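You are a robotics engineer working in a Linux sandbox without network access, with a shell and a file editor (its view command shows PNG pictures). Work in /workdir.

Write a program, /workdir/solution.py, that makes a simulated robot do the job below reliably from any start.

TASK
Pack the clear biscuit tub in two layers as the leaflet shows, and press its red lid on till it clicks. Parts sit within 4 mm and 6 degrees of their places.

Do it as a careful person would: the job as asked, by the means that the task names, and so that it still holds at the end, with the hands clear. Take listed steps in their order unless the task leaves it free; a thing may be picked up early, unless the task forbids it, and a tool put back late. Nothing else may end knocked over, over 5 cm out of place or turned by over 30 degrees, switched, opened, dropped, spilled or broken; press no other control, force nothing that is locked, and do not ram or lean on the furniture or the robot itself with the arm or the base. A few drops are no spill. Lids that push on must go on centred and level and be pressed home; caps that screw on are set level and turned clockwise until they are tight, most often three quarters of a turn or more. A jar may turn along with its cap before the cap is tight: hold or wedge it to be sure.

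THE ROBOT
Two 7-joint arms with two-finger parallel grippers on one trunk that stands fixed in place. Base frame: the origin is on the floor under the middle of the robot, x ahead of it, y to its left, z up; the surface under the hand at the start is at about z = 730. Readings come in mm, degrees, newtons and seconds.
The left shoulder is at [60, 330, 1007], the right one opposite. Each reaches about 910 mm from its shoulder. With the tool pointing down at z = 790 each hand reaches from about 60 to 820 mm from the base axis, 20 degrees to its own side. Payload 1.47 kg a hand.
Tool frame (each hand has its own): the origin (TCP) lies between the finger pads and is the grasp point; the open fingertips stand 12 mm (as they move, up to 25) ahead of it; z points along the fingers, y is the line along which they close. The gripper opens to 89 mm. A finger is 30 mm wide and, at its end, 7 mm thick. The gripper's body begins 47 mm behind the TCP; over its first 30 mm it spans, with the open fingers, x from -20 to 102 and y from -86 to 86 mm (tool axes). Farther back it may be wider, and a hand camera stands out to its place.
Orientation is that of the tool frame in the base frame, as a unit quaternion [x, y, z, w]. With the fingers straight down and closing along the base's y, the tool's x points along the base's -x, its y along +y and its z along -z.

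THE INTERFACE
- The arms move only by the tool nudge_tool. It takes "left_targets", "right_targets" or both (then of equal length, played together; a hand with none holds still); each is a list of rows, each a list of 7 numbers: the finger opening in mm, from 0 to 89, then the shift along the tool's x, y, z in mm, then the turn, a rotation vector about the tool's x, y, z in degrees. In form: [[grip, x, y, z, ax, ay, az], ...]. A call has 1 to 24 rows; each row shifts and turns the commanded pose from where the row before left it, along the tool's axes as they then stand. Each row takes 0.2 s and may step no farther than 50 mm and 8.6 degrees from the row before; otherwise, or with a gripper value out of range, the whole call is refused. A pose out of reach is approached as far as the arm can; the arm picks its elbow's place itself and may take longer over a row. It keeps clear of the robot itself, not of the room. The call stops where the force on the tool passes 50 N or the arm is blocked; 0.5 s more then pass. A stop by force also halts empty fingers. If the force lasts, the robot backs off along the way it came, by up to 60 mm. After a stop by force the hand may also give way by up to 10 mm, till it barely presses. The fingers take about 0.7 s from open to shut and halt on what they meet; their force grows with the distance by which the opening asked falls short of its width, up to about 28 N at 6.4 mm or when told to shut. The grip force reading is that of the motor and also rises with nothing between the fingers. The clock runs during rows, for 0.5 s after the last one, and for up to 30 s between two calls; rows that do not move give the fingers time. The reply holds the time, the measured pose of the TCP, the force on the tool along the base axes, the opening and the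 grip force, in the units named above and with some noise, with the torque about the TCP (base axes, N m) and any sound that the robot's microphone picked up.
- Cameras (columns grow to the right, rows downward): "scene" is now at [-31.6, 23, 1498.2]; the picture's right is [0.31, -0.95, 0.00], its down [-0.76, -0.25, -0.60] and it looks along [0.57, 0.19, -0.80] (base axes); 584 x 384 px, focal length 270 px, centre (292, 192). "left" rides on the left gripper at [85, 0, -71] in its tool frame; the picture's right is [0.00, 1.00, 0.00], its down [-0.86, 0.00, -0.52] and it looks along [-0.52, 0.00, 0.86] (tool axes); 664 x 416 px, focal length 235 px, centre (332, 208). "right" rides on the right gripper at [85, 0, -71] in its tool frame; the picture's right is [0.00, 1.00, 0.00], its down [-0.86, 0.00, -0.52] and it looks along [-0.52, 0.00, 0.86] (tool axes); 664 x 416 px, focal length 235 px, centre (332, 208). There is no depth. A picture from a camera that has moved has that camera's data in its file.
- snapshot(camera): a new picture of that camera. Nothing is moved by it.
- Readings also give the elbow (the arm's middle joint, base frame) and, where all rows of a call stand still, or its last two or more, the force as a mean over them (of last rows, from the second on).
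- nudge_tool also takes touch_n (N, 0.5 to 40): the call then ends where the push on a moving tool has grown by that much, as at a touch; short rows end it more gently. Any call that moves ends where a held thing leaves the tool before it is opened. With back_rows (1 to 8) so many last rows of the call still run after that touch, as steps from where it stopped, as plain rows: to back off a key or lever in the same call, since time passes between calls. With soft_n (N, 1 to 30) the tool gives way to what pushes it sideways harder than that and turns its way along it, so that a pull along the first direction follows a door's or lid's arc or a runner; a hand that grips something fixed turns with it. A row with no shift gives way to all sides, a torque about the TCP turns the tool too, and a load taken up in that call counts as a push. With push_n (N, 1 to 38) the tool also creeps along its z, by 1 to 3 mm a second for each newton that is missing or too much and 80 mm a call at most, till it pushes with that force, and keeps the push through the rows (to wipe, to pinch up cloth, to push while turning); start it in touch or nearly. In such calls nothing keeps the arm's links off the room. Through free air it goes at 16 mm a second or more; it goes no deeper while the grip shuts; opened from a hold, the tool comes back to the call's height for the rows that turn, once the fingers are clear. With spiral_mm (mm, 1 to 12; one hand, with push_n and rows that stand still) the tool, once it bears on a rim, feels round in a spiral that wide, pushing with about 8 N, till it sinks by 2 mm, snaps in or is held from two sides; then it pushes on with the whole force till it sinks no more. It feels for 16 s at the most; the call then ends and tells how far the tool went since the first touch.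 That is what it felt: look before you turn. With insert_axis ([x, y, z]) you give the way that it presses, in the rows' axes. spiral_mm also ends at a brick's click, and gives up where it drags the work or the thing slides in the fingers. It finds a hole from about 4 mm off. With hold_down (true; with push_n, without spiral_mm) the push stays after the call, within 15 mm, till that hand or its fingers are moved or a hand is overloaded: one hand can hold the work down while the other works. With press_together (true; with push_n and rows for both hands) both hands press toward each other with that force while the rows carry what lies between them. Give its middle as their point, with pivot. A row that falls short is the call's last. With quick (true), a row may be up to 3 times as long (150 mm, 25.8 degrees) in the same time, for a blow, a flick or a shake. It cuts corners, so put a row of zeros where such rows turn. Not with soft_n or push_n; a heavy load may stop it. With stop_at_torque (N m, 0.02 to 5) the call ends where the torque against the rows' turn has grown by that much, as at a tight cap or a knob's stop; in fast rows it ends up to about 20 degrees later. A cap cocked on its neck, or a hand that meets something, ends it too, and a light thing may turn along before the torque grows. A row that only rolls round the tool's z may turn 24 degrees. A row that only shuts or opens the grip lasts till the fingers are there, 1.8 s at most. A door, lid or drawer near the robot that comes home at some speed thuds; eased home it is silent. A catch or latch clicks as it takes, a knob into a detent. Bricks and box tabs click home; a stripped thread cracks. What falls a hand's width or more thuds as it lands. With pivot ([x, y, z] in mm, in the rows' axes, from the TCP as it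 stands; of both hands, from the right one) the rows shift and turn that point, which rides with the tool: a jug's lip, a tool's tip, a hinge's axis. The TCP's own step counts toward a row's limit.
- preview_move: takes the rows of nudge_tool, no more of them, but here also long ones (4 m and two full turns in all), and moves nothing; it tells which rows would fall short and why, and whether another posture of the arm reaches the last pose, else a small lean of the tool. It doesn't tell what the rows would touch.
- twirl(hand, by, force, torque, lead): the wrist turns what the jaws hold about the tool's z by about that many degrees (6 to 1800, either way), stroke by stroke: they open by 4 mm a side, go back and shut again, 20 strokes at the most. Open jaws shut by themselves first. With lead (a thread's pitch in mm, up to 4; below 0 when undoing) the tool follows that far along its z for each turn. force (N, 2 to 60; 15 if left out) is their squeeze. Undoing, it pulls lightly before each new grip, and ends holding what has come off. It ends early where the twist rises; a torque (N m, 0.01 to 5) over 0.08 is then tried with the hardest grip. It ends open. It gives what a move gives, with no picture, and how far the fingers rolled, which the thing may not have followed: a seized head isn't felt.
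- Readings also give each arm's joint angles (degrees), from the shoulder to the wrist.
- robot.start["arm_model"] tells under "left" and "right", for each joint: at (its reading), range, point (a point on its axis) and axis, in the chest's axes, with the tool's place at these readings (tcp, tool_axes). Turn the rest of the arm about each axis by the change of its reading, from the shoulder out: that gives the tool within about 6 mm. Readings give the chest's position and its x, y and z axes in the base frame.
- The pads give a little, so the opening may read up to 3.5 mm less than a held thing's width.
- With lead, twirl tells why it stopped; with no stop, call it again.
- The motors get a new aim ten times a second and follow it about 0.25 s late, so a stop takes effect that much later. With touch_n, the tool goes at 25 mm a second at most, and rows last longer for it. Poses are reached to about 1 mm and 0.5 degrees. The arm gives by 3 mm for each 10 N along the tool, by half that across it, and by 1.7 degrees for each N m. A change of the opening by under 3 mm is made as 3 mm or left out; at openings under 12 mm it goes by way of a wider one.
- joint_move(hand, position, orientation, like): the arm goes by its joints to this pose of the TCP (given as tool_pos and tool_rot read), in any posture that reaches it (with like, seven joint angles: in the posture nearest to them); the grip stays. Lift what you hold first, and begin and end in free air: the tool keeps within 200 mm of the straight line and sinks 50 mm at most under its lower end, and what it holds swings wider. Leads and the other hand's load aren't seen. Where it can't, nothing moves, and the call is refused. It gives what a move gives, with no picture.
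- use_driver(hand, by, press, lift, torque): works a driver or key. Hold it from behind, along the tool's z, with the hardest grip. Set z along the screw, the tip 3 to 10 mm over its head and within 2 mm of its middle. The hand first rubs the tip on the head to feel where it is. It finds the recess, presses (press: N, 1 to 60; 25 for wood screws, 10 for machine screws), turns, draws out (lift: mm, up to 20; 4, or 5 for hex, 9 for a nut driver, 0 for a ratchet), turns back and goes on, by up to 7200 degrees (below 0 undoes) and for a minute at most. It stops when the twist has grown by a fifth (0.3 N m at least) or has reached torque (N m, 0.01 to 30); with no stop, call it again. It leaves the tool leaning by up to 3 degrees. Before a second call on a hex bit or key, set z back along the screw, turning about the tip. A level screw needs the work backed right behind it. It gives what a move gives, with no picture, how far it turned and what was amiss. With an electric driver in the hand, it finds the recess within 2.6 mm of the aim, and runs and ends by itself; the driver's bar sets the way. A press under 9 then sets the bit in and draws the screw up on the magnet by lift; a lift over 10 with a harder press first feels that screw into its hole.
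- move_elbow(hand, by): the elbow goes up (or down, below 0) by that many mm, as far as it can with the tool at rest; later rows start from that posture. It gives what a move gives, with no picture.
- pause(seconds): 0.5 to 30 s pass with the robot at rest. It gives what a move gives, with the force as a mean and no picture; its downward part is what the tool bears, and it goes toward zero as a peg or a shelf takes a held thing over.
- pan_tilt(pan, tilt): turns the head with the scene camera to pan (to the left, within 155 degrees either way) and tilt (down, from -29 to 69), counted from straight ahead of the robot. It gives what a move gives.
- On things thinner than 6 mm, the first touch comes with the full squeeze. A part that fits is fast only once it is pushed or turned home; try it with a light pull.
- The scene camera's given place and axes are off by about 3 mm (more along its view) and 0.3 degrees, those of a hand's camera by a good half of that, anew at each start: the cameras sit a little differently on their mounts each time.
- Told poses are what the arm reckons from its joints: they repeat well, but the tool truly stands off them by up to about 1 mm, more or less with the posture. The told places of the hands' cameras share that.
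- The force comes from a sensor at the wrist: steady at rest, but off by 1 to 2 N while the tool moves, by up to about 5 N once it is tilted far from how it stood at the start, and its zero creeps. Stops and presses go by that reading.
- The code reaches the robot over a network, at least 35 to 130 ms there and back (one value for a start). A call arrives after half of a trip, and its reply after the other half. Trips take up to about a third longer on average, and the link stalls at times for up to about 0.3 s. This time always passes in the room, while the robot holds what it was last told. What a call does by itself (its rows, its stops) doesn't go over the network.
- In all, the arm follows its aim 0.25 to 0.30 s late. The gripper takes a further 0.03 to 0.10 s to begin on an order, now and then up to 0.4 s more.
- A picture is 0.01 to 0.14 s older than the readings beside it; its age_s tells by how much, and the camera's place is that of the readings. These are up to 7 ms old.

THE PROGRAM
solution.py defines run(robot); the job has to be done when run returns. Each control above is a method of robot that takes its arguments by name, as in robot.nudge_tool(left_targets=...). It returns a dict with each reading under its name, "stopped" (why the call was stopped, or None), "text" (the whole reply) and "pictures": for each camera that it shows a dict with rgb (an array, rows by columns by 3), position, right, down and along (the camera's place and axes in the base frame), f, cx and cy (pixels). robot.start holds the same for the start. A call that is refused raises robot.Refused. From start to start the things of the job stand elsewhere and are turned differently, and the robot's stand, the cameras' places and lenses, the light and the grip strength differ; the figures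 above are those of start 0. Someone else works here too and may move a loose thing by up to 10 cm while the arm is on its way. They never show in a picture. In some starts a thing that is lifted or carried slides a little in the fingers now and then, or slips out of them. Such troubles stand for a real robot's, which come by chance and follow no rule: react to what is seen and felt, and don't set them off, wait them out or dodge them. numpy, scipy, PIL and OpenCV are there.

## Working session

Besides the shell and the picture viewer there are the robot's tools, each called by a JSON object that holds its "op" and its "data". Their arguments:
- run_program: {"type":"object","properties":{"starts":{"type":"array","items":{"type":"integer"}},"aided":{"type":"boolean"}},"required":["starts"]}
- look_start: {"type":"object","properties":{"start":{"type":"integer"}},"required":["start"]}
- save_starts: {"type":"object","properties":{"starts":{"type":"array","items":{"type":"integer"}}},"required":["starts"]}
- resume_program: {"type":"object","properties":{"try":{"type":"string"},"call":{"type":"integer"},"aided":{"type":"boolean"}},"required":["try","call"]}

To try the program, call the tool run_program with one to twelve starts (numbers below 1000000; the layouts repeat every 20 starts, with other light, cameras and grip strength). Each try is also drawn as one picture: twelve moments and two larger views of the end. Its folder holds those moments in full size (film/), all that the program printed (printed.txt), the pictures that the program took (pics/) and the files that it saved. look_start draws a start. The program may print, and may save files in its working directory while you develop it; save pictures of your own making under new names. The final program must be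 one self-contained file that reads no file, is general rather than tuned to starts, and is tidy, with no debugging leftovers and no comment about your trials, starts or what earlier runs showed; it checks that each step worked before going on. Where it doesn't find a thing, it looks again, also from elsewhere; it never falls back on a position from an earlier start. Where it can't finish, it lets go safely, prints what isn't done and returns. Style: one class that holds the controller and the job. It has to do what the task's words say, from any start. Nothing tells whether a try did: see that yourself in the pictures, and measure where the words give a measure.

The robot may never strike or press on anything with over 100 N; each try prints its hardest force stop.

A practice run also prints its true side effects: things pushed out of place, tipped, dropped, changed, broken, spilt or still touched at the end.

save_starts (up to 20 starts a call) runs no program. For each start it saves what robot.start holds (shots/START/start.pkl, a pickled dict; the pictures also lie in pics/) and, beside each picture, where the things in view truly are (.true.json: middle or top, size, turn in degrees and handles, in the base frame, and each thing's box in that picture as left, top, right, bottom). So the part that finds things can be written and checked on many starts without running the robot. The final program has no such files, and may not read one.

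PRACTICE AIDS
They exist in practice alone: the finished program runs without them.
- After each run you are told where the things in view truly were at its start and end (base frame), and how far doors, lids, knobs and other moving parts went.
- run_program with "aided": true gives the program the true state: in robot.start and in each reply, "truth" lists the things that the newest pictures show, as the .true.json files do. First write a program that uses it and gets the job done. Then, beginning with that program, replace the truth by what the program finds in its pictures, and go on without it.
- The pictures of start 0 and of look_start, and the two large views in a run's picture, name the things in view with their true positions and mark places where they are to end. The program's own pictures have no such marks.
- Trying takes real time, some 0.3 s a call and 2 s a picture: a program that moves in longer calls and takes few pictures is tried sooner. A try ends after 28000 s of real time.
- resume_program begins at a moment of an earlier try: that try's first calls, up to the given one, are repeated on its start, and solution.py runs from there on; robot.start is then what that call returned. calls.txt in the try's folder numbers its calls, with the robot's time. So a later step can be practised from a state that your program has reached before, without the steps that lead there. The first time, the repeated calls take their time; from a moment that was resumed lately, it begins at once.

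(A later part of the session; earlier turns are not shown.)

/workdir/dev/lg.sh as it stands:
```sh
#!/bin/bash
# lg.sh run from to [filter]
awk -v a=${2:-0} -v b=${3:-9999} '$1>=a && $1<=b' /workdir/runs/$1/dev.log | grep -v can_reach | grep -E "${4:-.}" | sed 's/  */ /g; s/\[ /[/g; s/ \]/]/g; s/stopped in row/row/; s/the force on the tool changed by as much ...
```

```bash
cd /workdir && ls && ls runs | tail -20 && cat build.sh && dev/lg.sh 035_start13 195 300 | cut -c1-220 | head -150
```

```text
__pycache__
build.sh
dev
pics
runs
shots
solution.py
src
src_v1
src_v2
src_v3
start0
031_start408
031_start409
031_start410
031_start411
032_start401
033_start11
033_start119
033_start2
033_start208
033_start313
033_start401
034_start16
034_start2
034_start313
034_start9
035_start0
035_start13
035_start18
035_start6
035_start9
#!/bin/bash
# build.sh final | build.sh [drops [frac [seed [limit]]]]
cd /workdir; cat src/a_head.py src/b_vision.py src/c_plan.py src/d_job.py > solution.py
if [ "$1" != final ]; then printf '\n_DROPS=%s\n_FRAC=%s\n_SEED=%s\n_LIMIT=%s\n' "${1:-[[]]}" "${2:-(0.15,1)}" "${3:-0}" "${4:-400}" >> solution.py; cat dev/hooks.py >> solution.py; fi
python3 -m py_compile solution.py && wc -l solution.py
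195 set_grip 53.5 -> 58.0 12.0
197 snap 59 l [749. 221.8 832.] [93.8 -4.7 0.2]
197 fit stick 1 [749.1 220.3 804.] y3.6 t0.2 sh 1.00/0.14 vis 0.76 dbt 0.41 ERR [0.1 -0.7 -0.] -0.4 tilt 1
197 see_held [-0.6 -0. 27.5]
197 fit ribs 1 [752. 148.9 762.9] y-86.2 t0.0 sh 1.00/1.00 vis 0.66 dbt 0.15 ERR [-0. -1.1 -0.1] -0.2 tilt 0
197 fit other 1 [751.8 149.1 762.9] y-86.2 t0.0 sh 0.88/0.84 vis 0.75 dbt 0.10 
198 align [-0.4 -0.3 0.1 0.2 0. -0.]
199 lower h 0.8 xy [-0.7 0.1] F [0.1, -0.2, 0.0] M [0.04, 0.02, -0.01]
202 align [-0.1 0.2 -0. 0.2 0. -0.]
203 ! [748.3 206.5 793.6] F [0.2, 0.0, 0.5] M [0.01, 0.01, -0.01] open 58.0 row 7 (left hand): touch
203 lower h 0.1 xy [0.4 -0.2] F [0.2, 0.0, 0.5] M [0.01, 0.01, -0.01]
204 set_grip 63.0 -> 63.2 0.1
206 snap 60 l [747.5 206.2 827.3] [93.8 -4.8 0.2]
206 fit ribs 1 [751.4 148.3 762.9] y-86.2 t0.0 sh 0.93/0.73 vis 0.63 dbt 0.21 ERR [-0.6 -1.7 -0.1] -0.2 tilt 0
206 fit other 1 [751.2 148.7 762.9] y-86.2 t0.0 sh 0.58/0.45 vis 0.63 dbt 0.11 
206 fit stick 1 [748. 204.8 765.9] y3.7 t0.0 sh 0.97/0.96 vis 1.00 dbt 0.31 ERR [-1. -1.2 -0.1] -0.3 tilt 0
206 shows ('stick', 0, True)
207 choose_plan == stick [598. 101.5 733.9] left w16 take [1.1 15. -5.] put [3.8 15. -5.] cost 7.6 q [-10 62 38 55 -30 71 -66]
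209 snap 61 l [591.6 104.3 835.] [0.9 15.2 -4.9]
209 fit stick 1 [598.4 98.7 733.7] y1.0 t0.0 sh 0.97/0.89 vis 1.00 dbt 0.48 ERR [0.4 -1.3 -0.3] 0.0 tilt 0
210 align [-0. -0.1 -0.1 0.1 0.1 -0.1]
211 snap 62 l [592.3 100.7 790.3] [0.9 15.2 -4.9]
211 fit stick 1 [597.8 98.9 733.6] y1.2 t0.0 sh 0.89/0.56 vis 1.00 dbt 0.83 ERR [-0.2 -1.1 -0.4] 0.2 tilt 0
211 fit stick 2 [598.9 98.7 732.9] y1.2 t0.0 sh 0.96/0.87 vis 1.00 dbt 0.48 ERR [0.9 -1.3 -1.1] 0.2 tilt 0
211 fit stick 2 [598.2 98.8 734.] y1.1 t0.0 sh 0.91/0.64 vis 1.00 dbt 0.25 ERR [0.2 -1.2 -0.] 0.1 tilt 0
211 align [0.6 0.2 1.5 0.1 0.1 -0.3]
212 lower h -0.2 xy [0.1 -0.3] F [-0.2, -0.5, 0.2] M [0.06, -0.03, 0.01]
213 set_grip 11.0 -> 16.4 13.3
213 BASE OFF stick [-10.5 0.]
214 ! [648.1 97.9 838.6] F [0.0, -0.2, 0.0] M [0.02, 0.0, 0.0] open 10.8 row 4 (left hand): the held thing left the tool; the commanded pose is now the measured one 
214 TROUBLE the cheese stick slipped out of the fingers
216 snap 63 l [740.7 148.8 849.8] [0.1 10. -0.]
216 fit ribs 1 [740.5 148.1 762.9] y-86.1 t0.0 sh 0.57/0.41 vis 1.00 dbt 0.14 ERR [-11.5 -1.9 -0.1] -0.1 tilt 0
216 fit other 1 [740.5 148.1 762.9] y-86.1 t0.0 sh 0.56/0.00 vis 1.00 dbt 0.99 
216 fit stick 1 [737.1 204.1 765.7] y3.8 t0.0 sh 0.64/0.03 vis 1.00 dbt 1.33 ERR [-11.9 -1.9 -0.3] -0.2 tilt 0
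216 shows ('stick', 0, False)
218 snap 64 l [720.2 177.9 879.9] [0.1 10. -0.]
218 fit ribs 1 [738.8 148.2 763.] y-86.0 t0.0 sh 0.58/0.42 vis 1.00 dbt 0.16 ERR [-13.2 -1.8 -0.] -0.0 tilt 0
218 fit other 1 [736.5 147.9 763.] y-86.1 t0.0 sh 0.59/0.49 vis 0.94 dbt 0.19 
218 fit stick 1 [735.4 204.2 766.] y3.9 t0.0 sh 0.64/0.08 vis 1.00 dbt 1.47 ERR [-13.6 -1.8 -0.] -0.1 tilt 0
218 shows ('stick', 0, False)
220 snap 65 l [716.8 118.1 880.4] [-0.3 10. 0.]
220 fit ribs 1 [737.8 148.2 763.] y-86.3 t0.0 sh 0.57/0.42 vis 1.00 dbt 0.15 ERR [-14.2 -1.8 -0.] -0.3 tilt 0
220 fit other 1 [737.7 148.2 763.] y-86.2 t0.0 sh 0.57/0.32 vis 0.99 dbt 0.25 
220 fit stick 1 [734.8 204.3 765.9] y3.8 t0.0 sh 0.60/0.04 vis 1.00 dbt 2.48 ERR [-14.2 -1.7 -0.1] -0.2 tilt 0
220 shows ('stick', 0, False)
222 snap 66 l [737.3 148.2 930.1] [0. 20. -0.1]
222 fit ribs 1 [742.1 148.1 763.] y-86.1 t0.0 sh 0.60/0.44 vis 1.00 dbt 0.13 ERR [-9.9 -1.9 -0.] -0.1 tilt 0
222 fit other 1 [741.8 148. 763.] y-86.2 t0.0 sh 0.50/0.06 vis 1.00 dbt 0.80 
222 fit stick 1 [740.3 204. 766.] y3.7 t0.0 sh 0.40/0.01 vis 1.00 dbt 3.13 ERR [-8.7 -2. -0.] -0.3 tilt 0
222 shows ('stick', 0, False)
222 inspect ('stick', set(), [array([583.4, 238.5, 733.9])])
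224 snap 67 l [648.5 97.2 900.2] [0. -0. 0.]
224 locate stick 3 [(585, 97, 734, 1.0), (581, 239, 734, 0.98), (592, 146, 734, 0.96)]
226 snap 68 l [617.1 188. 929.7] [0. -0. -0.1]
226 locate stick 1 [(581, 239, 734, 1.0)]
228 snap 69 l [619. 7.3 929.2] [0. -0. 0.]
228 locate stick 3 [(586, 98, 734, 1.0), (581, 239, 734, 0.96), (592, 146, 734, 0.86)]
228 fallen stick [746. 204.2 766.3] y3.3 t0.0 ERR [-3. -1.8 0.3] -0.7 tilt 0
228 browning stick [746. 204.2 766.3] True -76
228 search ('stick', 0, [array([581. , 239. , 733.9]), array([585.8, 98.4, 733.8]), array([592.4, 145.9, 733.8]), array([746. , 204.2, 766.3])])
229 choose_plan == stick [746. 204.2 766.3] left w58 take [93.3 -5. -0.] put [18.1 -5. 0.] cost 16.1 q [-2 49 55 69 -39 80 -131]
231 align [0.1 0.6 -0.3 -0. 0.3 -0.1]
232 lower h 0.2 xy [-0.3 -0.2] F [0.1, -0.4, 0.3] M [0.06, 0.02, -0.01]
233 set_grip 53.5 -> 58.0 12.8
235 ! [612.8 408.8 758.8] F [0.2, -0.6, 0.4] M [0.1, 0.01, -0.02] open 58.0 row 19 (left hand): touch
235 lower h 0.9 xy [-0.1 0.2] F [0.2, -0.6, 0.4] M [0.1, 0.01, -0.02]
236 set_grip 63.0 -> 63.2 0.2
237 set_down [18.1 -5.3 0.] q [-51 44 54 97 -37 65 -148]
239 snap 70 l [611.1 407.9 900.5] [18.4 0. 0.2]
239 locate stick 1 [(611, 408, 734, 1.0)]
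239 search ('stick', 0, [array([581. , 239. , 733.9]), array([585.8, 98.4, 733.8]), array([592.4, 145.9, 733.8]), array([611.5, 408. , 733.8])])
240 choose_plan == stick [592.4 145.9 733.8] left w58 take [99.6 -5. 0.] put [93.8 -5. 0.] cost 2.1 q [-57 34 60 101 -32 65 -148]
242 snap 71 l [592.2 147.9 826.3] [99.5 -5.2 0.1]
242 fit stick 1 [592.2 145.9 733.9] y9.7 t0.0 sh 0.88/0.85 vis 1.00 dbt 0.31 ERR [0.2 -1.1 -0.1] -0.3 tilt 0
243 align [-0.4 -0.4 0.4 0.1 -0.2 -0.2]
244 snap 72 l [591.6 147. 785.5] [99.4 -5.2 0.1]
244 fit stick 1 [592.2 146. 733.9] y10.0 t0.0 sh 0.72/0.66 vis 1.00 dbt 0.35 ERR [0.2 -1. -0.1] -0.0 tilt 0
244 fit stick 2 [592.2 145.9 733.9] y9.8 t0.0 sh 0.80/0.76 vis 1.00 dbt 0.29 ERR [0.2 -1.1 -0.1] -0.2 tilt 0
244 fit stick 2 [592.2 145.9 734.] y9.8 t0.0 sh 0.80/0.76 vis 1.00 dbt 0.14 ERR [0.2 -1.1 -0.] -0.2 tilt 0
245 align [0.5 -0.2 -0.1 0.1 0.3 0.1]
246 lower h 0.4 xy [-0. -0.4] F [0.0, -0.5, 0.4] M [0.08, -0.01, -0.01]
247 set_grip 53.5 -> 58.0 12.9
249 snap 73 l [738.5 220. 832.7] [93.8 -5.1 0.4]
249 fit stick 1 [738.4 219.2 804.4] y3.4 t0.4 sh 1.00/0.14 vis 0.76 dbt 0.41 ERR [0.4 -0.8 0.4] -0.6 tilt 1
249 see_held [-1.5 -0. 27.8]
249 fit ribs 1 [737. 147.8 763.] y-86.2 t0.0 sh 0.39/0.21 vis 0.67 dbt 0.17 ERR [-14. -2.2 0.] -0.2 tilt 0
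251 snap 74 l [722.2 229. 854.4] [93.7 -5.1 -0.1]
251 fit stick 1 [722.3 228.2 826.] y3.3 t0.1 sh 1.00/0.14 vis 0.76 dbt 0.42 ERR [-0.7 -0.8 0.] -0.7 tilt 0
251 see_held [-1.5 -0. 27.8]
251 fit ribs 1 [741. 147.7 763.] y-86.2 t0.0 sh 0.43/0.24 vis 0.64 dbt 0.17 ERR [-10. -2.3 0.] -0.2 tilt 0
251 TROUBLE the tub isn't where it was
253 ! [597.7 102. 779.4] F [-0.1, -0.5, 0.3] M [0.06, -0.01, 0.0] open 58.0 row 13 (left hand): touch
253 lower h 17.7 xy [-0.3 -0.5] F [-0.1, -0.5, 0.3] M [0.06, -0.01, 0.0]
254 set_grip 63.0 -> 63.2 0.0
255 set_down [91.1 -5.2 0.] q [-15 38 43 100 -26 51 -51]
255 put_back 
257 snap 75 l [712.8 148.3 899.7] [0. 9.9 -0.5]
257 locate ribs 2 [(751, 149, 763, 1.0), (777, 126, 763, 0.46)]
259 snap 76 l [735.2 173.4 880.1] [-0.4 10. 0.3]
259 fit ribs 1 [750.7 148.8 762.9] y94.1 t0.0 sh 1.00/1.00 vis 1.00 dbt 0.11 ERR [-0.3 -1.2 -0.1] 0.1 tilt 0
259 fit ribs 2 [750.6 148.8 762.9] y94.0 t0.0 sh 1.00/1.00 vis 1.00 dbt 0.09 ERR [-0.4 -1.2 -0.1] 0.0 tilt 0
261 snap 77 l [750.4 149.2 850.3] [0.2 10.2 0.2]
261 fit ribs 1 [750.6 149.4 762.9] y-86.0 t0.0 sh 0.99/0.99 vis 1.00 dbt 0.12 ERR [-0.4 -0.6 -0.1] 0.0 tilt 0
261 fit other 1 [751. 149.4 762.9] y-86.0 t0.0 sh 0.92/0.87 vis 1.00 dbt 0.13 
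261 inspect ('stick', set(), [array([581. , 239. , 733.9]), array([585.8, 98.4, 733.8]), array([611.5, 408. , 733.8]), array([598. , 101.5, 733.9])])
261 search ('stick', 0, [array([581. , 239. , 733.9]), array([585.8, 98.4, 733.8]), array([611.5, 408. , 733.8]), array([598. , 101.5, 733.9])])
262 choose_plan == stick [581. 239. 733.9] left w58 take [101.7 -5. 0.] put [94. -5. 0.] cost 2.9 q [-11 59 48 64 -48 65 -144]
264 snap 78 l [581.6 240.5 826.3] [101.5 -5.3 0.3]
264 fit stick 1 [580.8 239.2 733.8] y11.7 t0.0 sh 1.00/1.00 vis 1.00 dbt 0.29 ERR [-0.2 -0.8 -0.2] -0.3 tilt 0
265 align [-0.2 -0.5 -0.1 -0.1 0.2 -0.]
266 snap 79 l [580. 240.3 784.9] [101.6 -4.8 -0.1]
266 fit stick 1 [580.7 239.3 733.7] y11.8 t0.0 sh 0.99/0.98 vis 1.00 dbt 0.30 ERR [-0.3 -0.7 -0.3] -0.2 tilt 0
266 fit stick 2 [580.8 239.2 733.7] y11.8 t0.0 sh 0.99/0.99 vis 1.00 dbt 0.25 ERR [-0.2 -0.8 -0.3] -0.2 tilt 0
266 fit stick 2 [580.8 239.1 734.] y11.8 t0.0 sh 0.99/0.99 vis 1.00 dbt 0.15 ERR [-0.2 -0.9 -0.] -0.2 tilt 0
267 align [0.1 0. 0.1 -0.1 -0.2 0.3]
268 lower h -0.7 xy [-0.2 0.2] F [-0.2, -0.2, 0.0] M [0.04, -0.02, 0.0]
269 set_grip 53.5 -> 58.0 12.7
271 snap 80 l [747.8 221.7 832.6] [94.1 -4.9 0.1]
271 fit stick 1 [747.9 220.5 805.1] y4.1 t0.2 sh 1.00/0.14 vis 0.76 dbt 0.42 ERR [-0.1 -0.5 -0.9] 0.1 tilt 0
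271 see_held [-0.6 -0. 26.8]
271 fit ribs 1 [751.6 148.5 762.9] y-85.9 t0.0 sh 1.00/1.00 vis 0.66 dbt 0.15 ERR [0.6 -1.5 -0.1] 0.1 tilt 0
271 fit other 1 [751.4 148.8 762.9] y-85.9 t0.0 sh 0.83/0.78 vis 0.75 dbt 0.10 
272 align [0.1 -0.4 0.3 0.1 -0.1 -0.]
273 lower h -0.6 xy [0.5 0.] F [-0.1, -0.2, 0.1] M [0.04, -0.01, -0.01]
277 align [0. 0.6 0.5 0.1 0.4 0.5]
278 ! [747.5 205.8 792.8] F [0.0, -0.3, 0.6] M [0.06, -0.02, -0.01] open 58.0 row 7 (left hand): touch
278 lower h -0.0 xy [0.2 -0.5] F [0.0, -0.3, 0.6] M [0.06, -0.02, -0.01]
279 set_grip 63.0 -> 63.2 0.0
281 snap 81 l [747.1 205.4 827.4] [94.1 -4.9 0.1]
281 fit ribs 1 [751.3 148.2 762.9] y-86.0 t0.0 sh 0.94/0.76 vis 0.62 dbt 0.20 ERR [0.3 -1.8 -0.1] 0.0 tilt 0
281 fit other 1 [751.2 148.6 762.9] y-86.0 t0.0 sh 0.71/0.62 vis 0.64 dbt 0.11 
281 fit stick 1 [747.3 203.8 766.] y4.2 t0.0 sh 0.98/0.97 vis 1.00 dbt 0.31 ERR [-0.7 -1.2 -0.] 0.2 tilt 0
281 shows ('stick', 0, True)
282 choose_plan == stick [598. 101.5 733.9] left w16 take [1.1 15. -5.] put [4. 15. -5.] cost 13.4 q [-9 60 35 56 -27 70 -66]
284 snap 82 l [565.2 104.6 834.2] [0.7 15.2 -5.1]
284 fit stick 1 [596.3 96.7 734.] y0.5 t0.0 sh 0.51/0.37 vis 1.00 dbt 0.64 ERR [10.3 -1.3 0.] 1.5 tilt 4
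285 align [0.1 -0. 0.8 0.1 0.1 0.3]
286 snap 83 l [564.1 98.6 791.5] [0.8 15. -5.]
286 fit stick 1 [594. 96.7 734.] y-0.1 t0.0 sh 0.30/0.02 vis 1.00 dbt 1.76 ERR [8. -1.3 -0.] 0.9 tilt 4
286 fit stick 2 [596. 96.8 734.6] y0.2 t0.0 sh 0.39/0.19 vis 1.00 dbt 1.46 ERR [10. -1.2 0.6] 1.2 tilt 4
286 fit stick 2 [596.4 96.7 734.] y0.1 t0.0 sh 0.39/0.19 vis 1.00 dbt 0.41 ERR [10.4 -1.3 0.] 1.1 tilt 4
286 TROUBLE the cheese stick isn't where it was
289 snap 84 l [751. 148.6 850.2] [-0.1 9.9 -0.1]
289 fit ribs 1 [750.5 148.9 762.9] y-86.0 t0.0 sh 1.00/1.00 vis 1.00 dbt 0.11 ERR [-0.5 -1.1 -0.1] -0.0 tilt 0
289 fit other 1 [750.9 148.8 762.9] y-86.1 t0.0 sh 0.86/0.80 vis 1.00 dbt 0.13 
289 fit stick 1 [747.6 203.9 765.7] y4.0 t0.0 sh 0.98/0.96 vis 1.00 dbt 0.43 ERR [-0.4 -1.1 -0.3] 0.0 tilt 0
289 shows ('stick', 0, True)
289 inspect ('stick', {0}, [array([585.8, 98.4, 733.8]), array([611.5, 408. , 733.8])])
291 snap 85 l [564. 98.5 899.7] [0. 0.3 0.]
```

```bash
cd /workdir && cat src/a_head.py src/b_vision.py
```

```text
"""Packs the biscuit tub in two layers and presses its lid on.

Units are mm, degrees and newtons. A pose is a 4x4 matrix in the base frame. A part's own frame has its
origin under its middle, x along its long side and z up.
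"""
from dataclasses import dataclass
from functools import lru_cache
from itertools import combinations, product
from types import SimpleNamespace as Record

import cv2
import numpy as np
from scipy.optimize import differential_evolution
from scipy.spatial.transform import Rotation

TABLE = 730.0
UP = np.array([0.0, 0.0, 1.0])


# ---------------------------------------------------------------- geometry

def pose(x=0.0, y=0.0, z=0.0, yaw=0.0):
    """A level pose."""
    c, s = np.cos(np.radians(yaw)), np.sin(np.radians(yaw))
    return np.array([[c, -s, 0, x], [s, c, 0, y], [0, 0, 1, z], [0, 0, 0, 1.0]])


def twist(step):
    """The pose made of a shift and a rotation vector."""
    T = pose(*step[:3])
    T[:3, :3] = Rotation.from_rotvec(step[3:], degrees=True).as_matrix()
    return T


def between(A, B):
    """The shift and rotation vector that lead from A to B, in A's axes."""
    D = np.linalg.inv(A) @ B
    return np.r_[D[:3, 3], Rotation.from_matrix(D[:3, :3]).as_rotvec(degrees=True)]


def apply(T, points):
    return np.asarray(points, float) @ T[:3, :3].T + T[:3, 3]


def shifted(T, x=0.0, y=0.0, z=0.0):
    """The pose T moved along the base's axes."""
    return pose(x, y, z) @ T


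def yaw_of(T):
    return np.degrees(np.arctan2(T[1, 0], T[0, 0]))


def tilt_of(T):
    return np.degrees(np.arccos(np.clip(abs(T[2, 2]), 0, 1)))


def wrap(angle, period=360.0):
    return (angle + period / 2) % period - period / 2


def hand_pose(point, yaw=0.0, pitch=0.0, roll=0.0):
    """Fingers down. With all angles zero they close along y and the camera is on the robot's side."""
    T = pose(*point)
    T[:3, :3] = Rotation.from_euler('ZYX', [yaw, -pitch, roll], degrees=True).as_matrix() @ np.diag([-1.0, 1, -1])
    return T


def outline(half_x, half_y, radius, step):
    """Points and outward normals round a rectangle with rounded corners."""
    points, normals = [], []
    core = np.array([half_x - radius, half_y - radius])
    for side, sign in enumerate(((1, 1), (-1, 1), (-1, -1), (1, -1))):
        count = max(1, round(np.pi / 2 * radius / step))
        for angle in np.pi / 2 * (side + (np.arange(count) + 0.5) / count):
            normals.append([np.cos(angle), np.sin(angle)])
            points.append(core * sign + radius * np.array(normals[-1]))
        normal = np.round([-np.sin(np.pi / 2 * side), np.cos(np.pi / 2 * side)])
        along, half = np.array([-normal[1], normal[0]]), core[side % 2]
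        count = round(2 * half / step)
        for k in range(count):
            normals.append(normal)
            points.append(normal * (half_x, half_y) + along * half * ((2 * k + 1) / count - 1))
    return np.c_[points, np.zeros(len(points))], np.c_[normals, np.zeros(len(points))]


def box(xs, ys, zs):
    """All points with these coordinates."""
    return np.array(list(product(xs, ys, zs)), float)


# ---------------------------------------------------------------- the gripper

def tip_lead(opening):
    """How far the fingertips stand ahead of the TCP."""
    return np.sqrt(55.0 ** 2 - (opening / 2 - 9.0) ** 2) - 30.0


def gripper_pieces(opening):
    """Corners of the convex pieces of the fingers and the gripper's body, in the tool frame."""
    face, tip = opening / 2, tip_lead(opening)
    elbow = min(face + 48, 86)
    link = [(face + 14, tip - 40), (face + 25.5, tip - 52), (elbow, tip - 68), (elbow, -70), (face, tip - 50), (5, -60)]
    knuckle = [(face + 2, tip - 48), (face + 13, tip - 48), (3, -50), (20, -60)]
    finger = [box((-15, 15), (face, face + 7), (tip - 39, tip)),
              box((-8.5, 8.5), (face + 7, face + 13.7), (tip - 41, tip - 7)),
              box((-14, 14), (face, face + 16), (tip - 50, tip - 39)),
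              np.array([(x, y, z) for x in (-8, 8) for y, z in link]),
              np.array([(x, y, z) for x in (-19, 19) for y, z in knuckle])]
    body = np.r_[box((-20, 20), (-53, 53), (-47,)), box((-37, 37), (-53, 53), (-56, -65))]
    return finger + [piece * (1, -1, 1) for piece in finger] + [body]


@lru_cache(maxsize=None)
def gripper_cloud(opening):
    """Points all over the fingers, the body, the camera and the wrist, in the tool frame."""
    points = [box((88,), (-19, 0, 19), (-61,)), box((104,), (-19, 0, 19), (-83,)), box((65,), (-19, 19), (-63,)),
              box((-45, 45), (-45, 45), (-110, -180, -250))]
    for piece in gripper_pieces(opening):
        spacing = 4 if piece[:, 2].max() > -25 else 8
        points += [np.linspace(a, b, int(np.linalg.norm(a - b) / spacing) + 2) for a, b in combinations(piece, 2)]
    points = np.concatenate(points)
    return points[np.unique(np.round(points / 2), axis=0, return_index=True)[1]]


# ---------------------------------------------------------------- pictures

# The hand camera's nominal place in the tool frame; its x is the picture's right and its z the line of sight.
MOUNT = np.array([[0, -0.8559, -0.5171, 85.2], [1, 0, 0, 0], [0, -0.5171, 0.8559, -70.3], [0, 0, 0, 1]])


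def table_colour(rgb):
    """The colour of the table, which is the greenest large area in view."""
    pixels = cv2.blur(rgb.astype(np.float32), (5, 5))[::3, ::3].reshape(-1, 3) + 1
    pixels = pixels[pixels[:, 1] > 70]
    hue = np.log(pixels[:, [0, 2]] / pixels[:, [1]])
    low, high = np.percentile(hue[:, 0], (4, 12))
    chosen = (hue[:, 0] >= low) & (hue[:, 0] <= high)
    for _ in range(5):
        chosen = np.linalg.norm(hue - np.median(hue[chosen], axis=0), axis=1) < 0.03
    return np.median(pixels[chosen], axis=0)


def make_view(picture, camera, table):
    """A picture in units of the table's colour: its camera, channels in which edges show, and areas of each colour."""
    image = picture['rgb'].astype(np.float32) / table.astype(np.float32)
    soft = cv2.GaussianBlur(image, (0, 0), 1.2) + 0.02
    warm, blue = np.log(soft[..., 0] / soft[..., 1]), np.log(soft[..., 2] / soft[..., 1])
    bare = (abs(warm) < 0.055) & (abs(blue) < 0.07) & (soft[..., 1] > 0.35)
    level = np.median(soft[..., 1][bare]) if bare.mean() > 0.03 else 1.0
    r, g, b = cv2.split(image / level)
    light = soft[..., 1] / level
    baked = (blue < -0.28) & (warm > 0.18) & (warm < 0.75) & (light > 0.3)
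    tints = [cv2.GaussianBlur(np.log((channel + 0.05) / (g + 0.05)), (0, 0), 0.8) for channel in (r, b)]
    return Record(
        camera=camera, f=picture['f'], centre=np.array([picture['cx'], picture['cy']]) - 0.5,
        seen=np.pad(np.ones(np.array(r.shape) - 10, np.uint8), 5), warm=warm,
        channels={'yellow': (r + g) / 2 - b, 'red': r + b - 2 * g, 'white': b,
                  'dark': -np.maximum(r, g), 'rim': -np.hypot(tints[0] - 0.16, tints[1]),
                  'bright': np.log((r + 2 * g + b) / 4 + 0.05)},
        areas={'table': bare,
               'glass': (abs(warm - 0.02) < 0.09) & (abs(blue) < 0.07) & (light > 0.4) & (light < 1.35),
               'yellow': (blue < -0.45) & (warm > 0.2) & (warm < 0.75) & (light > 0.25),
               'stick': baked, 'biscuit': baked & (2 * warm + blue > 0),
               'red': (warm > 0.6) & (blue > -0.25),
               'white': (warm > 0.06) & (warm < 0.2) & (abs(blue) < 0.1) & (light > 0.95)})


def project(view, points):
    """The pixels at which these points show."""
    local = (np.asarray(points, float) - view.camera[:3, 3]) @ view.camera[:3, :3]
    return view.centre + view.f * local[..., :2] / np.maximum(local[..., 2:], 1.0)


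def sample(image, pixels):
    """The image's values between its pixels; zero outside it."""
    grid = np.asarray(pixels, np.float32)
    flat = grid if grid.ndim == 3 else grid.reshape(1, -1, 2)
    return cv2.remap(image.astype(np.float32, copy=False), flat, None, cv2.INTER_LINEAR).reshape(grid.shape[:-1])


def hide(view, pieces, margin=3):
    """A copy of the view in which what lies behind these convex pieces counts as unseen."""
    cover = np.zeros_like(view.seen)
    for piece in pieces:
        cv2.fillConvexPoly(cover, cv2.convexHull(np.round(project(view, piece)).astype(np.int32)), 1)
    cover = cv2.dilate(cover, np.ones((2 * margin + 1,) * 2, np.uint8))
    return Record(**{**vars(view), 'seen': view.seen & (1 - cover)})


# ---------------------------------------------------------------- fitting outlines

def contour(shape, T, eye):
    """The points of a shape that form its outline as seen from the eye, with their normals, in its own frame."""
    if shape.profile is None:
        return shape.points, shape.normals
    eye = apply(np.linalg.inv(T), eye)
    inward = np.sum((eye - shape.points) * shape.normals, axis=1)
    angles = np.arctan2(shape.profile[:, 0] - inward[:, None], eye[2] - shape.profile[:, 1])
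    chosen = shape.profile[np.argmax(angles, axis=1)]
    points = shape.points + shape.normals * chosen[:, :1] + np.outer(chosen[:, 1], (0, 0, 1))
    # Seen at a flat angle, the tub's far rim is lost among reflections.
    keep = angles.max(axis=1) < np.radians(38 if shape.channel == 'rim' else 180)
    return points[keep], shape.normals[keep]


def probe(view, shape, T, reach):
    """Edge strength across the outline, within reach pixels, and how the outline moves with the pose."""
    points, normals = contour(shape, T, view.camera[:3, 3])
    tangents = getattr(shape, 'tangents', np.cross((0, 0, 1), normals))
    pixels = project(view, apply(T, points))
    along = project(view, apply(T, points + 0.1 * tangents)) - pixels
    along /= np.linalg.norm(along, axis=1, keepdims=True) + 1e-9
    across = along[:, ::-1] * (1, -1)
    across *= np.sign(np.sum(across * (project(view, apply(T, points + 0.1 * normals)) - pixels), axis=1))[:, None]
    motion = np.stack([np.sum((project(view, apply(T @ twist(step), points)) - pixels) * across, axis=1) / 0.01
                       for step in 0.01 * np.eye(6)], axis=1)
    offsets = np.arange(-reach, reach + 0.1, 0.25)
    grid = pixels[:, None] + offsets[:, None] * across[:, None]

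    def at(channel, shift):
        return np.mean([sample(view.channels[channel], grid + shift * across[:, None] + k * along[:, None])
                        for k in (-2, 0, 2)], axis=0)

    def line(channel, width, contrast):
        middle, inside, outside = (at(channel, shift) / contrast for shift in (0, -width, width))
        rise = np.minimum(middle - (inside + outside) / 2, 2 * (middle - np.maximum(inside, outside)) + 0.5)
        return 2 * np.tanh(rise / 2)

    if shape.channel in ('rim', 'floor'):
        strength = 0.7 * (line('rim', 3.5, 0.015) + line('bright', 2.0, 0.05))
    elif shape.channel == 'ridge':
        strength = (at('bright', 0) - np.maximum(at('bright', -2.2), at('bright', 2.2))) / 0.06
    else:
        strength = sum(at(shape.channel, -k) - at(shape.channel, k) for k in (0.5, 1.5)) / 0.3
    seen = sample(view.seen, grid) > 0.99
    return Record(offsets=offsets, strength=strength * seen, motion=motion, seen=seen[:, len(offsets) // 2],
                  normals=normals)


def sweep(view, shape, T, motions):
    """The pose whose outline lies on the strongest edges, of those that lie within these motions of T."""
    edges = probe(view, shape, T, 0)
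    if not edges.seen.any():
        return T
    travels = abs(edges.motion[edges.seen] @ np.transpose(motions)).max(axis=0)
    steps = np.array(list(product(*[np.linspace(-1, 1, 2 * min(int(np.ceil(travel)), 12) + 1) * (travel > 0)
                                    for travel in travels]))) @ motions
    moves = steps @ edges.motion.T
    edges = probe(view, shape, T, min(np.ceil(abs(moves[:, edges.seen]).max()) + 1, 70))
    columns = np.clip(np.round((moves - edges.offsets[0]) * 4), 0, len(edges.offsets) - 1).astype(int)
    support = cv2.dilate(np.tanh(np.maximum(edges.strength, 0) / 2), np.ones((1, 5), np.uint8))
    votes = support[np.arange(len(support)), columns].sum(axis=1)
    return T @ twist(steps[np.argmax(votes - 0.1 * np.linalg.norm(steps, axis=1))])


def fit(views, shape, T, spread):
    """Moves the pose T until the shape's outline lies on the edges in these views.

    spread is the doubt in each of the six degrees of freedom. The result holds the pose, how much of the outline is
    visible, the share of that which has an edge (in all, and along the worse axis), and the doubt that remains.
    """
    start, prior = T, np.diag(1 / np.square(np.maximum(spread, 1e-3)))
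    for reach in (4, 3, 2, 2):
        probes = [probe(view, shape, T, reach) for view in views]
        offsets = probes[0].offsets
        strength, motion, seen, normals = (np.concatenate([getattr(edges, name) for edges in probes])
                                           for name in ('strength', 'motion', 'seen', 'normals'))
        peak = np.argmax(strength * np.exp(-0.5 * (offsets / reach) ** 2), axis=1)
        near = abs(offsets - offsets[peak][:, None]) <= 1.5
        top = (strength * near).max(axis=1)
        hump = np.maximum(strength - 0.75 * top[:, None], 0) * near
        error = hump @ offsets / (hump.sum(axis=1) + 1e-9)
        found = seen & (top > 0.4) & (abs(error) < reach - 0.3)
        step, known = np.zeros(6), between(start, T)
        for width in (reach, reach / 2, 0.7, 0.5, 0.5):
            left = error - motion @ step
            weight = found * np.minimum(top, 1) / (1 + (left / width) ** 2) ** 2
            normal = (motion.T * weight) @ motion + prior
            step = np.linalg.solve(normal, (motion.T * weight) @ error - prior @ known)
        T = T @ twist(step)
    good, facing = found * (abs(left) < 1.0) * np.minimum(top, 1), normals[:, :2] ** 2
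    return Record(pose=T, visible=seen.mean(), share=good.sum() / max(seen.sum(), 1),
                  both=min(good @ facing / np.maximum(seen @ facing, 8)), doubt=np.sqrt(np.diag(np.linalg.inv(normal))))


def solid(half_x, half_y, radius, profile, channel, step=3.0):
    """A part's shape: its plan, and its profile as (outward offset, height) pairs."""
    points, normals = outline(half_x, half_y, radius, step)
    return Record(half=np.array([half_x, half_y]), radius=radius, points=points, normals=normals,
                  profile=np.array(profile, float), channel=channel)


SHAPES = {
    'tub': solid(82.5, 57.5, 9, [(0, 60.3)], 'rim'),
    'wells': solid(79.4, 54.4, 9.5, [(0, 0.5), (0, 1.7)], 'yellow'),
    'ribs': solid(79.3, 54.3, 9.5, [(0, 1.4), (0, 2.2)], 'white'),
    'lid': solid(87.5, 62.5, 12.5, [(0, 4.2), (0, 9.3), (-1, 10.3)], 'red'),
    'biscuit': solid(15, 15, 15, [(-1.8, 0), (-0.9, 3), (-0.5, 7), (-1.3, 12), (-3.7, 16), (-7.5, 19.2), (-12, 21)],
                     'yellow', 2.0),
    'stick': solid(29.1, 7.5, 4, [(0, 0.1), (0, 11.9), (-2, 14.5)], 'yellow', 2.0),
}


def frame_tops():
    """The middle lines of the ribs that frame the sticks' places on the ribbed insert."""
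    points, normals = outline(11, 33.3, 0, 4.0)
    straight = abs(normals).max(axis=1) == 1
    return Record(points=np.concatenate([points[straight] + (x, 0, 5.9) for x in (-56, -23, 23, 56)]),
                  normals=np.tile(normals[straight], (4, 1)), profile=None, channel='ridge')


FRAMES = frame_tops()
FLOOR = solid(79.2, 55.2, 7, [(0, 3)], 'floor')       # the line along which the tub's floor meets its walls


def finger_edges(opening):
    """Straight edges of the open fingers that stand out against the table, in the camera's nominal frame."""
    face, tip = opening / 2, tip_lead(opening)
    edges = [((-14.5, face, tip - 33), (-14.5, face, tip - 5), (0, -1, 0)),
             ((-10, face, tip - 0.5), (11, face, tip - 0.5), (0, -1, 0)),
             ((15, face + 3, tip), (15, face + 6, tip), (0, 0, 1)),
             ((15, face + 7.8, tip - 9), (15, face + 7.8, tip - 2), (0, 1, 0)),
             ((8.5, face + 13.7, tip - 30), (8.5, face + 13.7, tip - 10), (0, 1, 0))]
    rows = []
    for side, (start, end, normal) in product((1, -1), np.array(edges, float)):
        rows += [np.array([point, (end - start) / np.linalg.norm(end - start), normal]) * (1, side, 1)
                 for point in np.linspace(start, end, 10)]
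    points, tangents, normals = np.swapaxes(rows, 0, 1)
    return Record(points=apply(np.linalg.inv(MOUNT), points), tangents=tangents @ MOUNT[:3, :3],
                  normals=normals @ MOUNT[:3, :3], profile=None, channel='dark')


def find_mount(pictures, opening, table):
    """Where a hand's camera truly sits, from where it sees its own open fingers, or None."""
    brightest = {**pictures[0], 'rgb': np.max([picture['rgb'] for picture in pictures], axis=0)}
    view, shape = make_view(brightest, np.eye(4), table), finger_edges(opening)
    result = fit([view], shape, sweep(view, shape, np.eye(4), 5.5 * np.eye(3, 6)), (10, 10, 10, 0.1, 0.1, 0.5))
    return pose(-0.25) @ MOUNT @ np.linalg.inv(result.pose) if result.share > 0.8 else None


# ---------------------------------------------------------------- searching

def plan_distance(points, half, radius=0.0):
    """Signed distance in plan from a rectangle with rounded corners."""
    gap = abs(np.asarray(points, float)[..., :2]) - np.asarray(half) + radius
    return np.linalg.norm(np.maximum(gap, 0), axis=-1) + np.minimum(gap.max(axis=-1), 0) - radius


def candidates(views, kind, height, centre, span):
    """Level poses at which the pictures have a patch of about the part's colour and plan, the likeliest first."""
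    shape = SHAPES[kind]
    cell = 3.0 if shape.half[0] > 50 else 2.0
    xs, ys = (np.arange(c - s, c + s, cell) for c, s in zip(centre, span))

    def from_above(layer, rise):
        points = np.stack(np.meshgrid(xs, ys, height + rise, indexing='ij'), axis=-1)[:, :, 0]
        total, count = 0.0, 0.0
        for view in views:
            pixels = project(view, points)
            total = total + sample(cv2.blur(layer(view) * view.seen.astype(np.float32), (2, 2)), pixels)
            count = count + sample(view.seen, pixels)
        return total / np.maximum(count, 1.0)

    def greyness(view):
        return np.clip(view.warm / 0.03, -1, 1.5) * view.areas['glass']

    def ridges(view):
        rim = view.channels['rim']
        ridge = np.clip((rim - cv2.GaussianBlur(rim, (0, 0), 2.5)) / 0.005, -1.5, 1.5)
        return ridge * cv2.erode(view.areas['glass'].astype(np.uint8), np.ones((7, 7), np.uint8))

    def patch(view):
        if kind == 'ribs' and height > TABLE:         # in the tub, sticks and their shadows may cover half of it
            return view.areas['white'] | (cv2.dilate(view.areas['stick'].astype(np.uint8), np.ones((15, 15))) > 0)
        return view.areas[shape.channel]

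    if kind == 'tub':
        terms = [(from_above(lambda view: greyness(view) - ~view.areas['glass'] * 1.0, 4), -99, -4, 0.5),
                 (from_above(greyness, 4), 4, 14, -0.5), (from_above(ridges, 60), -2, 2, 1.0)]
    else:
        rise = shape.profile[:, 1].mean()
        own, other = from_above(patch, rise), from_above(lambda view: ~patch(view), rise)
        terms = [(own - other, -99, -2, 1.0), (own, 5, 12, -1.0)]
        if shape.half[0] > 50:
            terms.append((from_above(lambda view: view.areas['table'], 0), 5, 12, 0.3))
    size = int((np.linalg.norm(shape.half) + 15) / cell)
    stencil = np.stack(np.meshgrid(*[cell * np.arange(-size, size + 1)] * 2, 0.0, indexing='ij'), axis=-1)[:, :, 0]
    yaws = [0.0] if kind == 'biscuit' else np.arange(0, 180, 3.0 if kind == 'tub' else 6.0)
    scores = []
    for yaw in yaws:
        distance = plan_distance(apply(pose(yaw=-yaw), stencil), shape.half, shape.radius)
        bands = [((distance > low) & (distance < high)).astype(np.float32) for _, low, high, _ in terms]
        scores.append(sum(weight * cv2.filter2D(layer, -1, band / band.sum(), borderType=cv2.BORDER_CONSTANT)
                          for (layer, _, _, weight), band in zip(terms, bands)))
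    best, turned = np.max(scores, axis=0), np.argmax(scores, axis=0)
    peaks = np.argwhere((best == cv2.dilate(best, np.ones((11, 11), np.uint8))) & (best > 0.3))
    peaks = sorted(peaks, key=lambda peak: -best[tuple(peak)])[:6 if shape.half[0] > 50 else 24]
    return [pose(xs[i], ys[j], height, yaws[turned[i, j]]) for i, j in peaks]


def measure(view, kind, T, shift=6.0, turn=4.0):
    """Fits a part that stands level near the pose T."""
    turn = 0.0 if kind == 'biscuit' else turn * (2 if kind == 'stick' else 1)
    spread = np.array([shift, shift, 0.7 if kind in SLOTS else 0.1, 0, 0, turn])
    return fit([view], SHAPES[kind], sweep(view, SHAPES[kind], T, np.diag(spread)[[0, 1, 5]]), spread)


def measure_guess(view, kind, T):
    """Fits a part whose pose is only guessed.

    Through its clear walls the empty tub shows lines that pass for its rim, so its floor counts as much as its rim.
    """
    if kind != 'tub':
        return measure(view, kind, T)
    results = [measure(view, kind, shifted(T, x, y)) for x, y in product((-10, 0, 10), repeat=2)]
    for result in results:
        result.share = (result.share + fit([view], FLOOR, result.pose, (0.3, 0.3, 0, 0, 0, 0.1)).share) / 2
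    return max(results, key=lambda result: result.share)


def measure_held(view, kind, H):
    """Fits a part that was gripped at the pose H in the tool frame, and may have slid or swung between the pads."""
    if kind in SEAT:
        slides = np.array([between(H, twist(step) @ H) for step in np.diag((5.0, 0, 9, 0, 9, 0))[[0, 2, 4]]])
        spread = (3, 3, 3, 3, 3, 3)
    else:
        slides, spread = np.array([(0, 0, 9.0, 0, 0, 0)]), (0.6, 0.6, 4, 0, 0, 0 if kind == 'biscuit' else 2)
    T = view.tool @ H
    for size in (1.0, 0.25):
        T = sweep(view, SHAPES[kind], T, slides * size)
    return fit([view], SHAPES[kind], T, spread)


def convincing(result, share=0.62):
    """Whether a fit has found enough of the outline to go by."""
    return result.share > share and result.both > share / 2 and result.visible > 0.3 and result.doubt[:2].max() < 1.5


def locate(views, kind, height, centre, span, share=0.72):
    """The parts of a kind that stand at this height within span of the centre, the best fit first."""
    found = []
    for guess in candidates(views, kind, height, centre, span):
        results = [measure_guess(view, kind, guess) for view in views]
        results = [result for result in results if convincing(result, share)]
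        if results:
            found.append(min(results, key=lambda result: result.doubt[:2].max()))
    found.sort(key=lambda result: -result.share)
    return [result for k, result in enumerate(found)
            if all(np.linalg.norm(result.pose[:2, 3] - other.pose[:2, 3]) > 14 for other in found[:k])]


def locate_fallen(views, kind, centre, known):
    """The pose of a part that may lie aslant on other things near the centre, or None.

    It is found by its patch of colour as seen from several sides; known are convex pieces that it can't be.
    """
    shape = SHAPES[kind]
    area = kind if kind in SLOTS else shape.channel
    rim, normals = (layer[::max(len(shape.points) // 40, 1)] for layer in (shape.points, shape.normals))
    rim = rim + UP * shape.profile[:, 1].mean()
    points = np.concatenate([rim * (0.5, 0.5, 1), rim - 3 * normals, rim + (5 if kind in SEAT else 8) * normals])
    weights = np.repeat([0.5, 0.5, -1], len(rim)) / len(rim) / len(views)
    patches = [(2.0 * view.areas[area] * hide(view, known).seen - 1) * view.seen for view in views]
    patches = [cv2.GaussianBlur(patch.astype(np.float32), (0, 0), 3) for patch in patches]

    def poses(trials):
        return np.array([twist(np.r_[trial[:5], 0]) @ pose(yaw=trial[5]) for trial in trials])

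    def misfit(trials):
        T = poses(trials.T)
        placed = points @ np.swapaxes(T[:, :3, :3], 1, 2) + T[:, None, :3, 3]
        return -sum(sample(patch, project(view, placed)) @ weights for view, patch in zip(views, patches))

    bounds = [(c - 150, c + 150) for c in centre] + [(TABLE - 2, TABLE + RIM + 10), (-40, 40), (-40, 40), (-120, 120)]
    best = differential_evolution(misfit, bounds, popsize=25, maxiter=120, tol=0.002, seed=1, polish=False,
                                  vectorized=True, updating='deferred')
    if best.fun >= -1.0:
        return None
    T = poses([best.x])[0]
    if kind in SLOTS:
        middle = apply(T, UP * shape.profile[:, 1].mean())
        return pose(*middle[:2], max(middle[2] - shape.profile[-1, 1] / 2, TABLE), yaw_of(T))
    result = fit(views, shape, fit(views, shape, T, (4, 4, 4, 3, 3, 3)).pose, (2, 2, 2, 2, 2, 2))
    return result.pose if result.share > 0.4 else None


def browning(views, kind, T):
    """Whether the browned top of a biscuit or stick at T is up, and else the level direction in which it faces."""
    normals = np.array([twist((0, 0, 0, *turn, 0))[:3, 2] for turn in product(range(-60, 61, 10), repeat=2)])
    radii = np.r_[SHAPES[kind].half, SHAPES[kind].profile[-1, 1] / 2]
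    points, normals = apply(T, radii * (UP + 0.9 * normals)), normals @ T[:3, :3].T
    warm, weight = 0.0, 1e-6
    for view in views:
        pixels, sight = project(view, points), view.camera[:3, 3] - T[:3, 3]
        facing = np.maximum(normals @ sight / np.linalg.norm(sight) - 0.3, 0) * sample(view.seen, pixels)
        warm, weight = warm + facing * sample(view.warm, pixels), weight + facing
    upward = normals[:, 2] > 0.9
    side = (warm - weight * warm.sum() / weight.sum()) @ normals[:, :2]
    return warm[upward].sum() > 0.33 * weight[upward].sum(), side


def table_share(view, kind, T):
    """How much of the ground round a biscuit or stick is bare table."""
    shape = SHAPES[kind]
    pixels = project(view, apply(T, np.concatenate([shape.points + gap * shape.normals for gap in (3, 6)])))
    ground = sample(view.seen, pixels) * (1 - sample(view.areas['yellow'], pixels))
    return ground @ sample(view.areas['table'], pixels) / max(ground.sum(), 1)


def shows_clove(view, T):
    """Whether an upright biscuit stands within 4 mm of T, going by the dark clove on its top."""
    steps = np.arange(-12, 12.1, 0.5)
    plan = np.stack(np.meshgrid(steps, steps, 22.0, indexing='ij'), axis=-1)[:, :, 0]
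    pixels = project(view, apply(T, plan))
    light, warm, seen = (cv2.blur(sample(layer, pixels), (3, 3))
                         for layer in (view.channels['bright'], view.warm, view.seen))
    ring = np.round(9 * outline(1, 1, 1, 0.5)[0][:, :2]).astype(int)
    light_round, warm_round = (np.array([np.roll(layer, step, axis=(0, 1)) for step in ring])
                               for layer in (light, warm))
    baked = np.clip(np.median(warm_round, axis=0) / 0.25 - 0.8, 0, 1)
    dot = (light_round.min(axis=0) - light) * baked * (seen > 0.99)
    peaks = (dot == cv2.dilate(dot, np.ones((25, 25), np.uint8))) & (dot > 0.25)
    return np.any(np.linalg.norm(plan[peaks][:, :2], axis=1) < 4)
```

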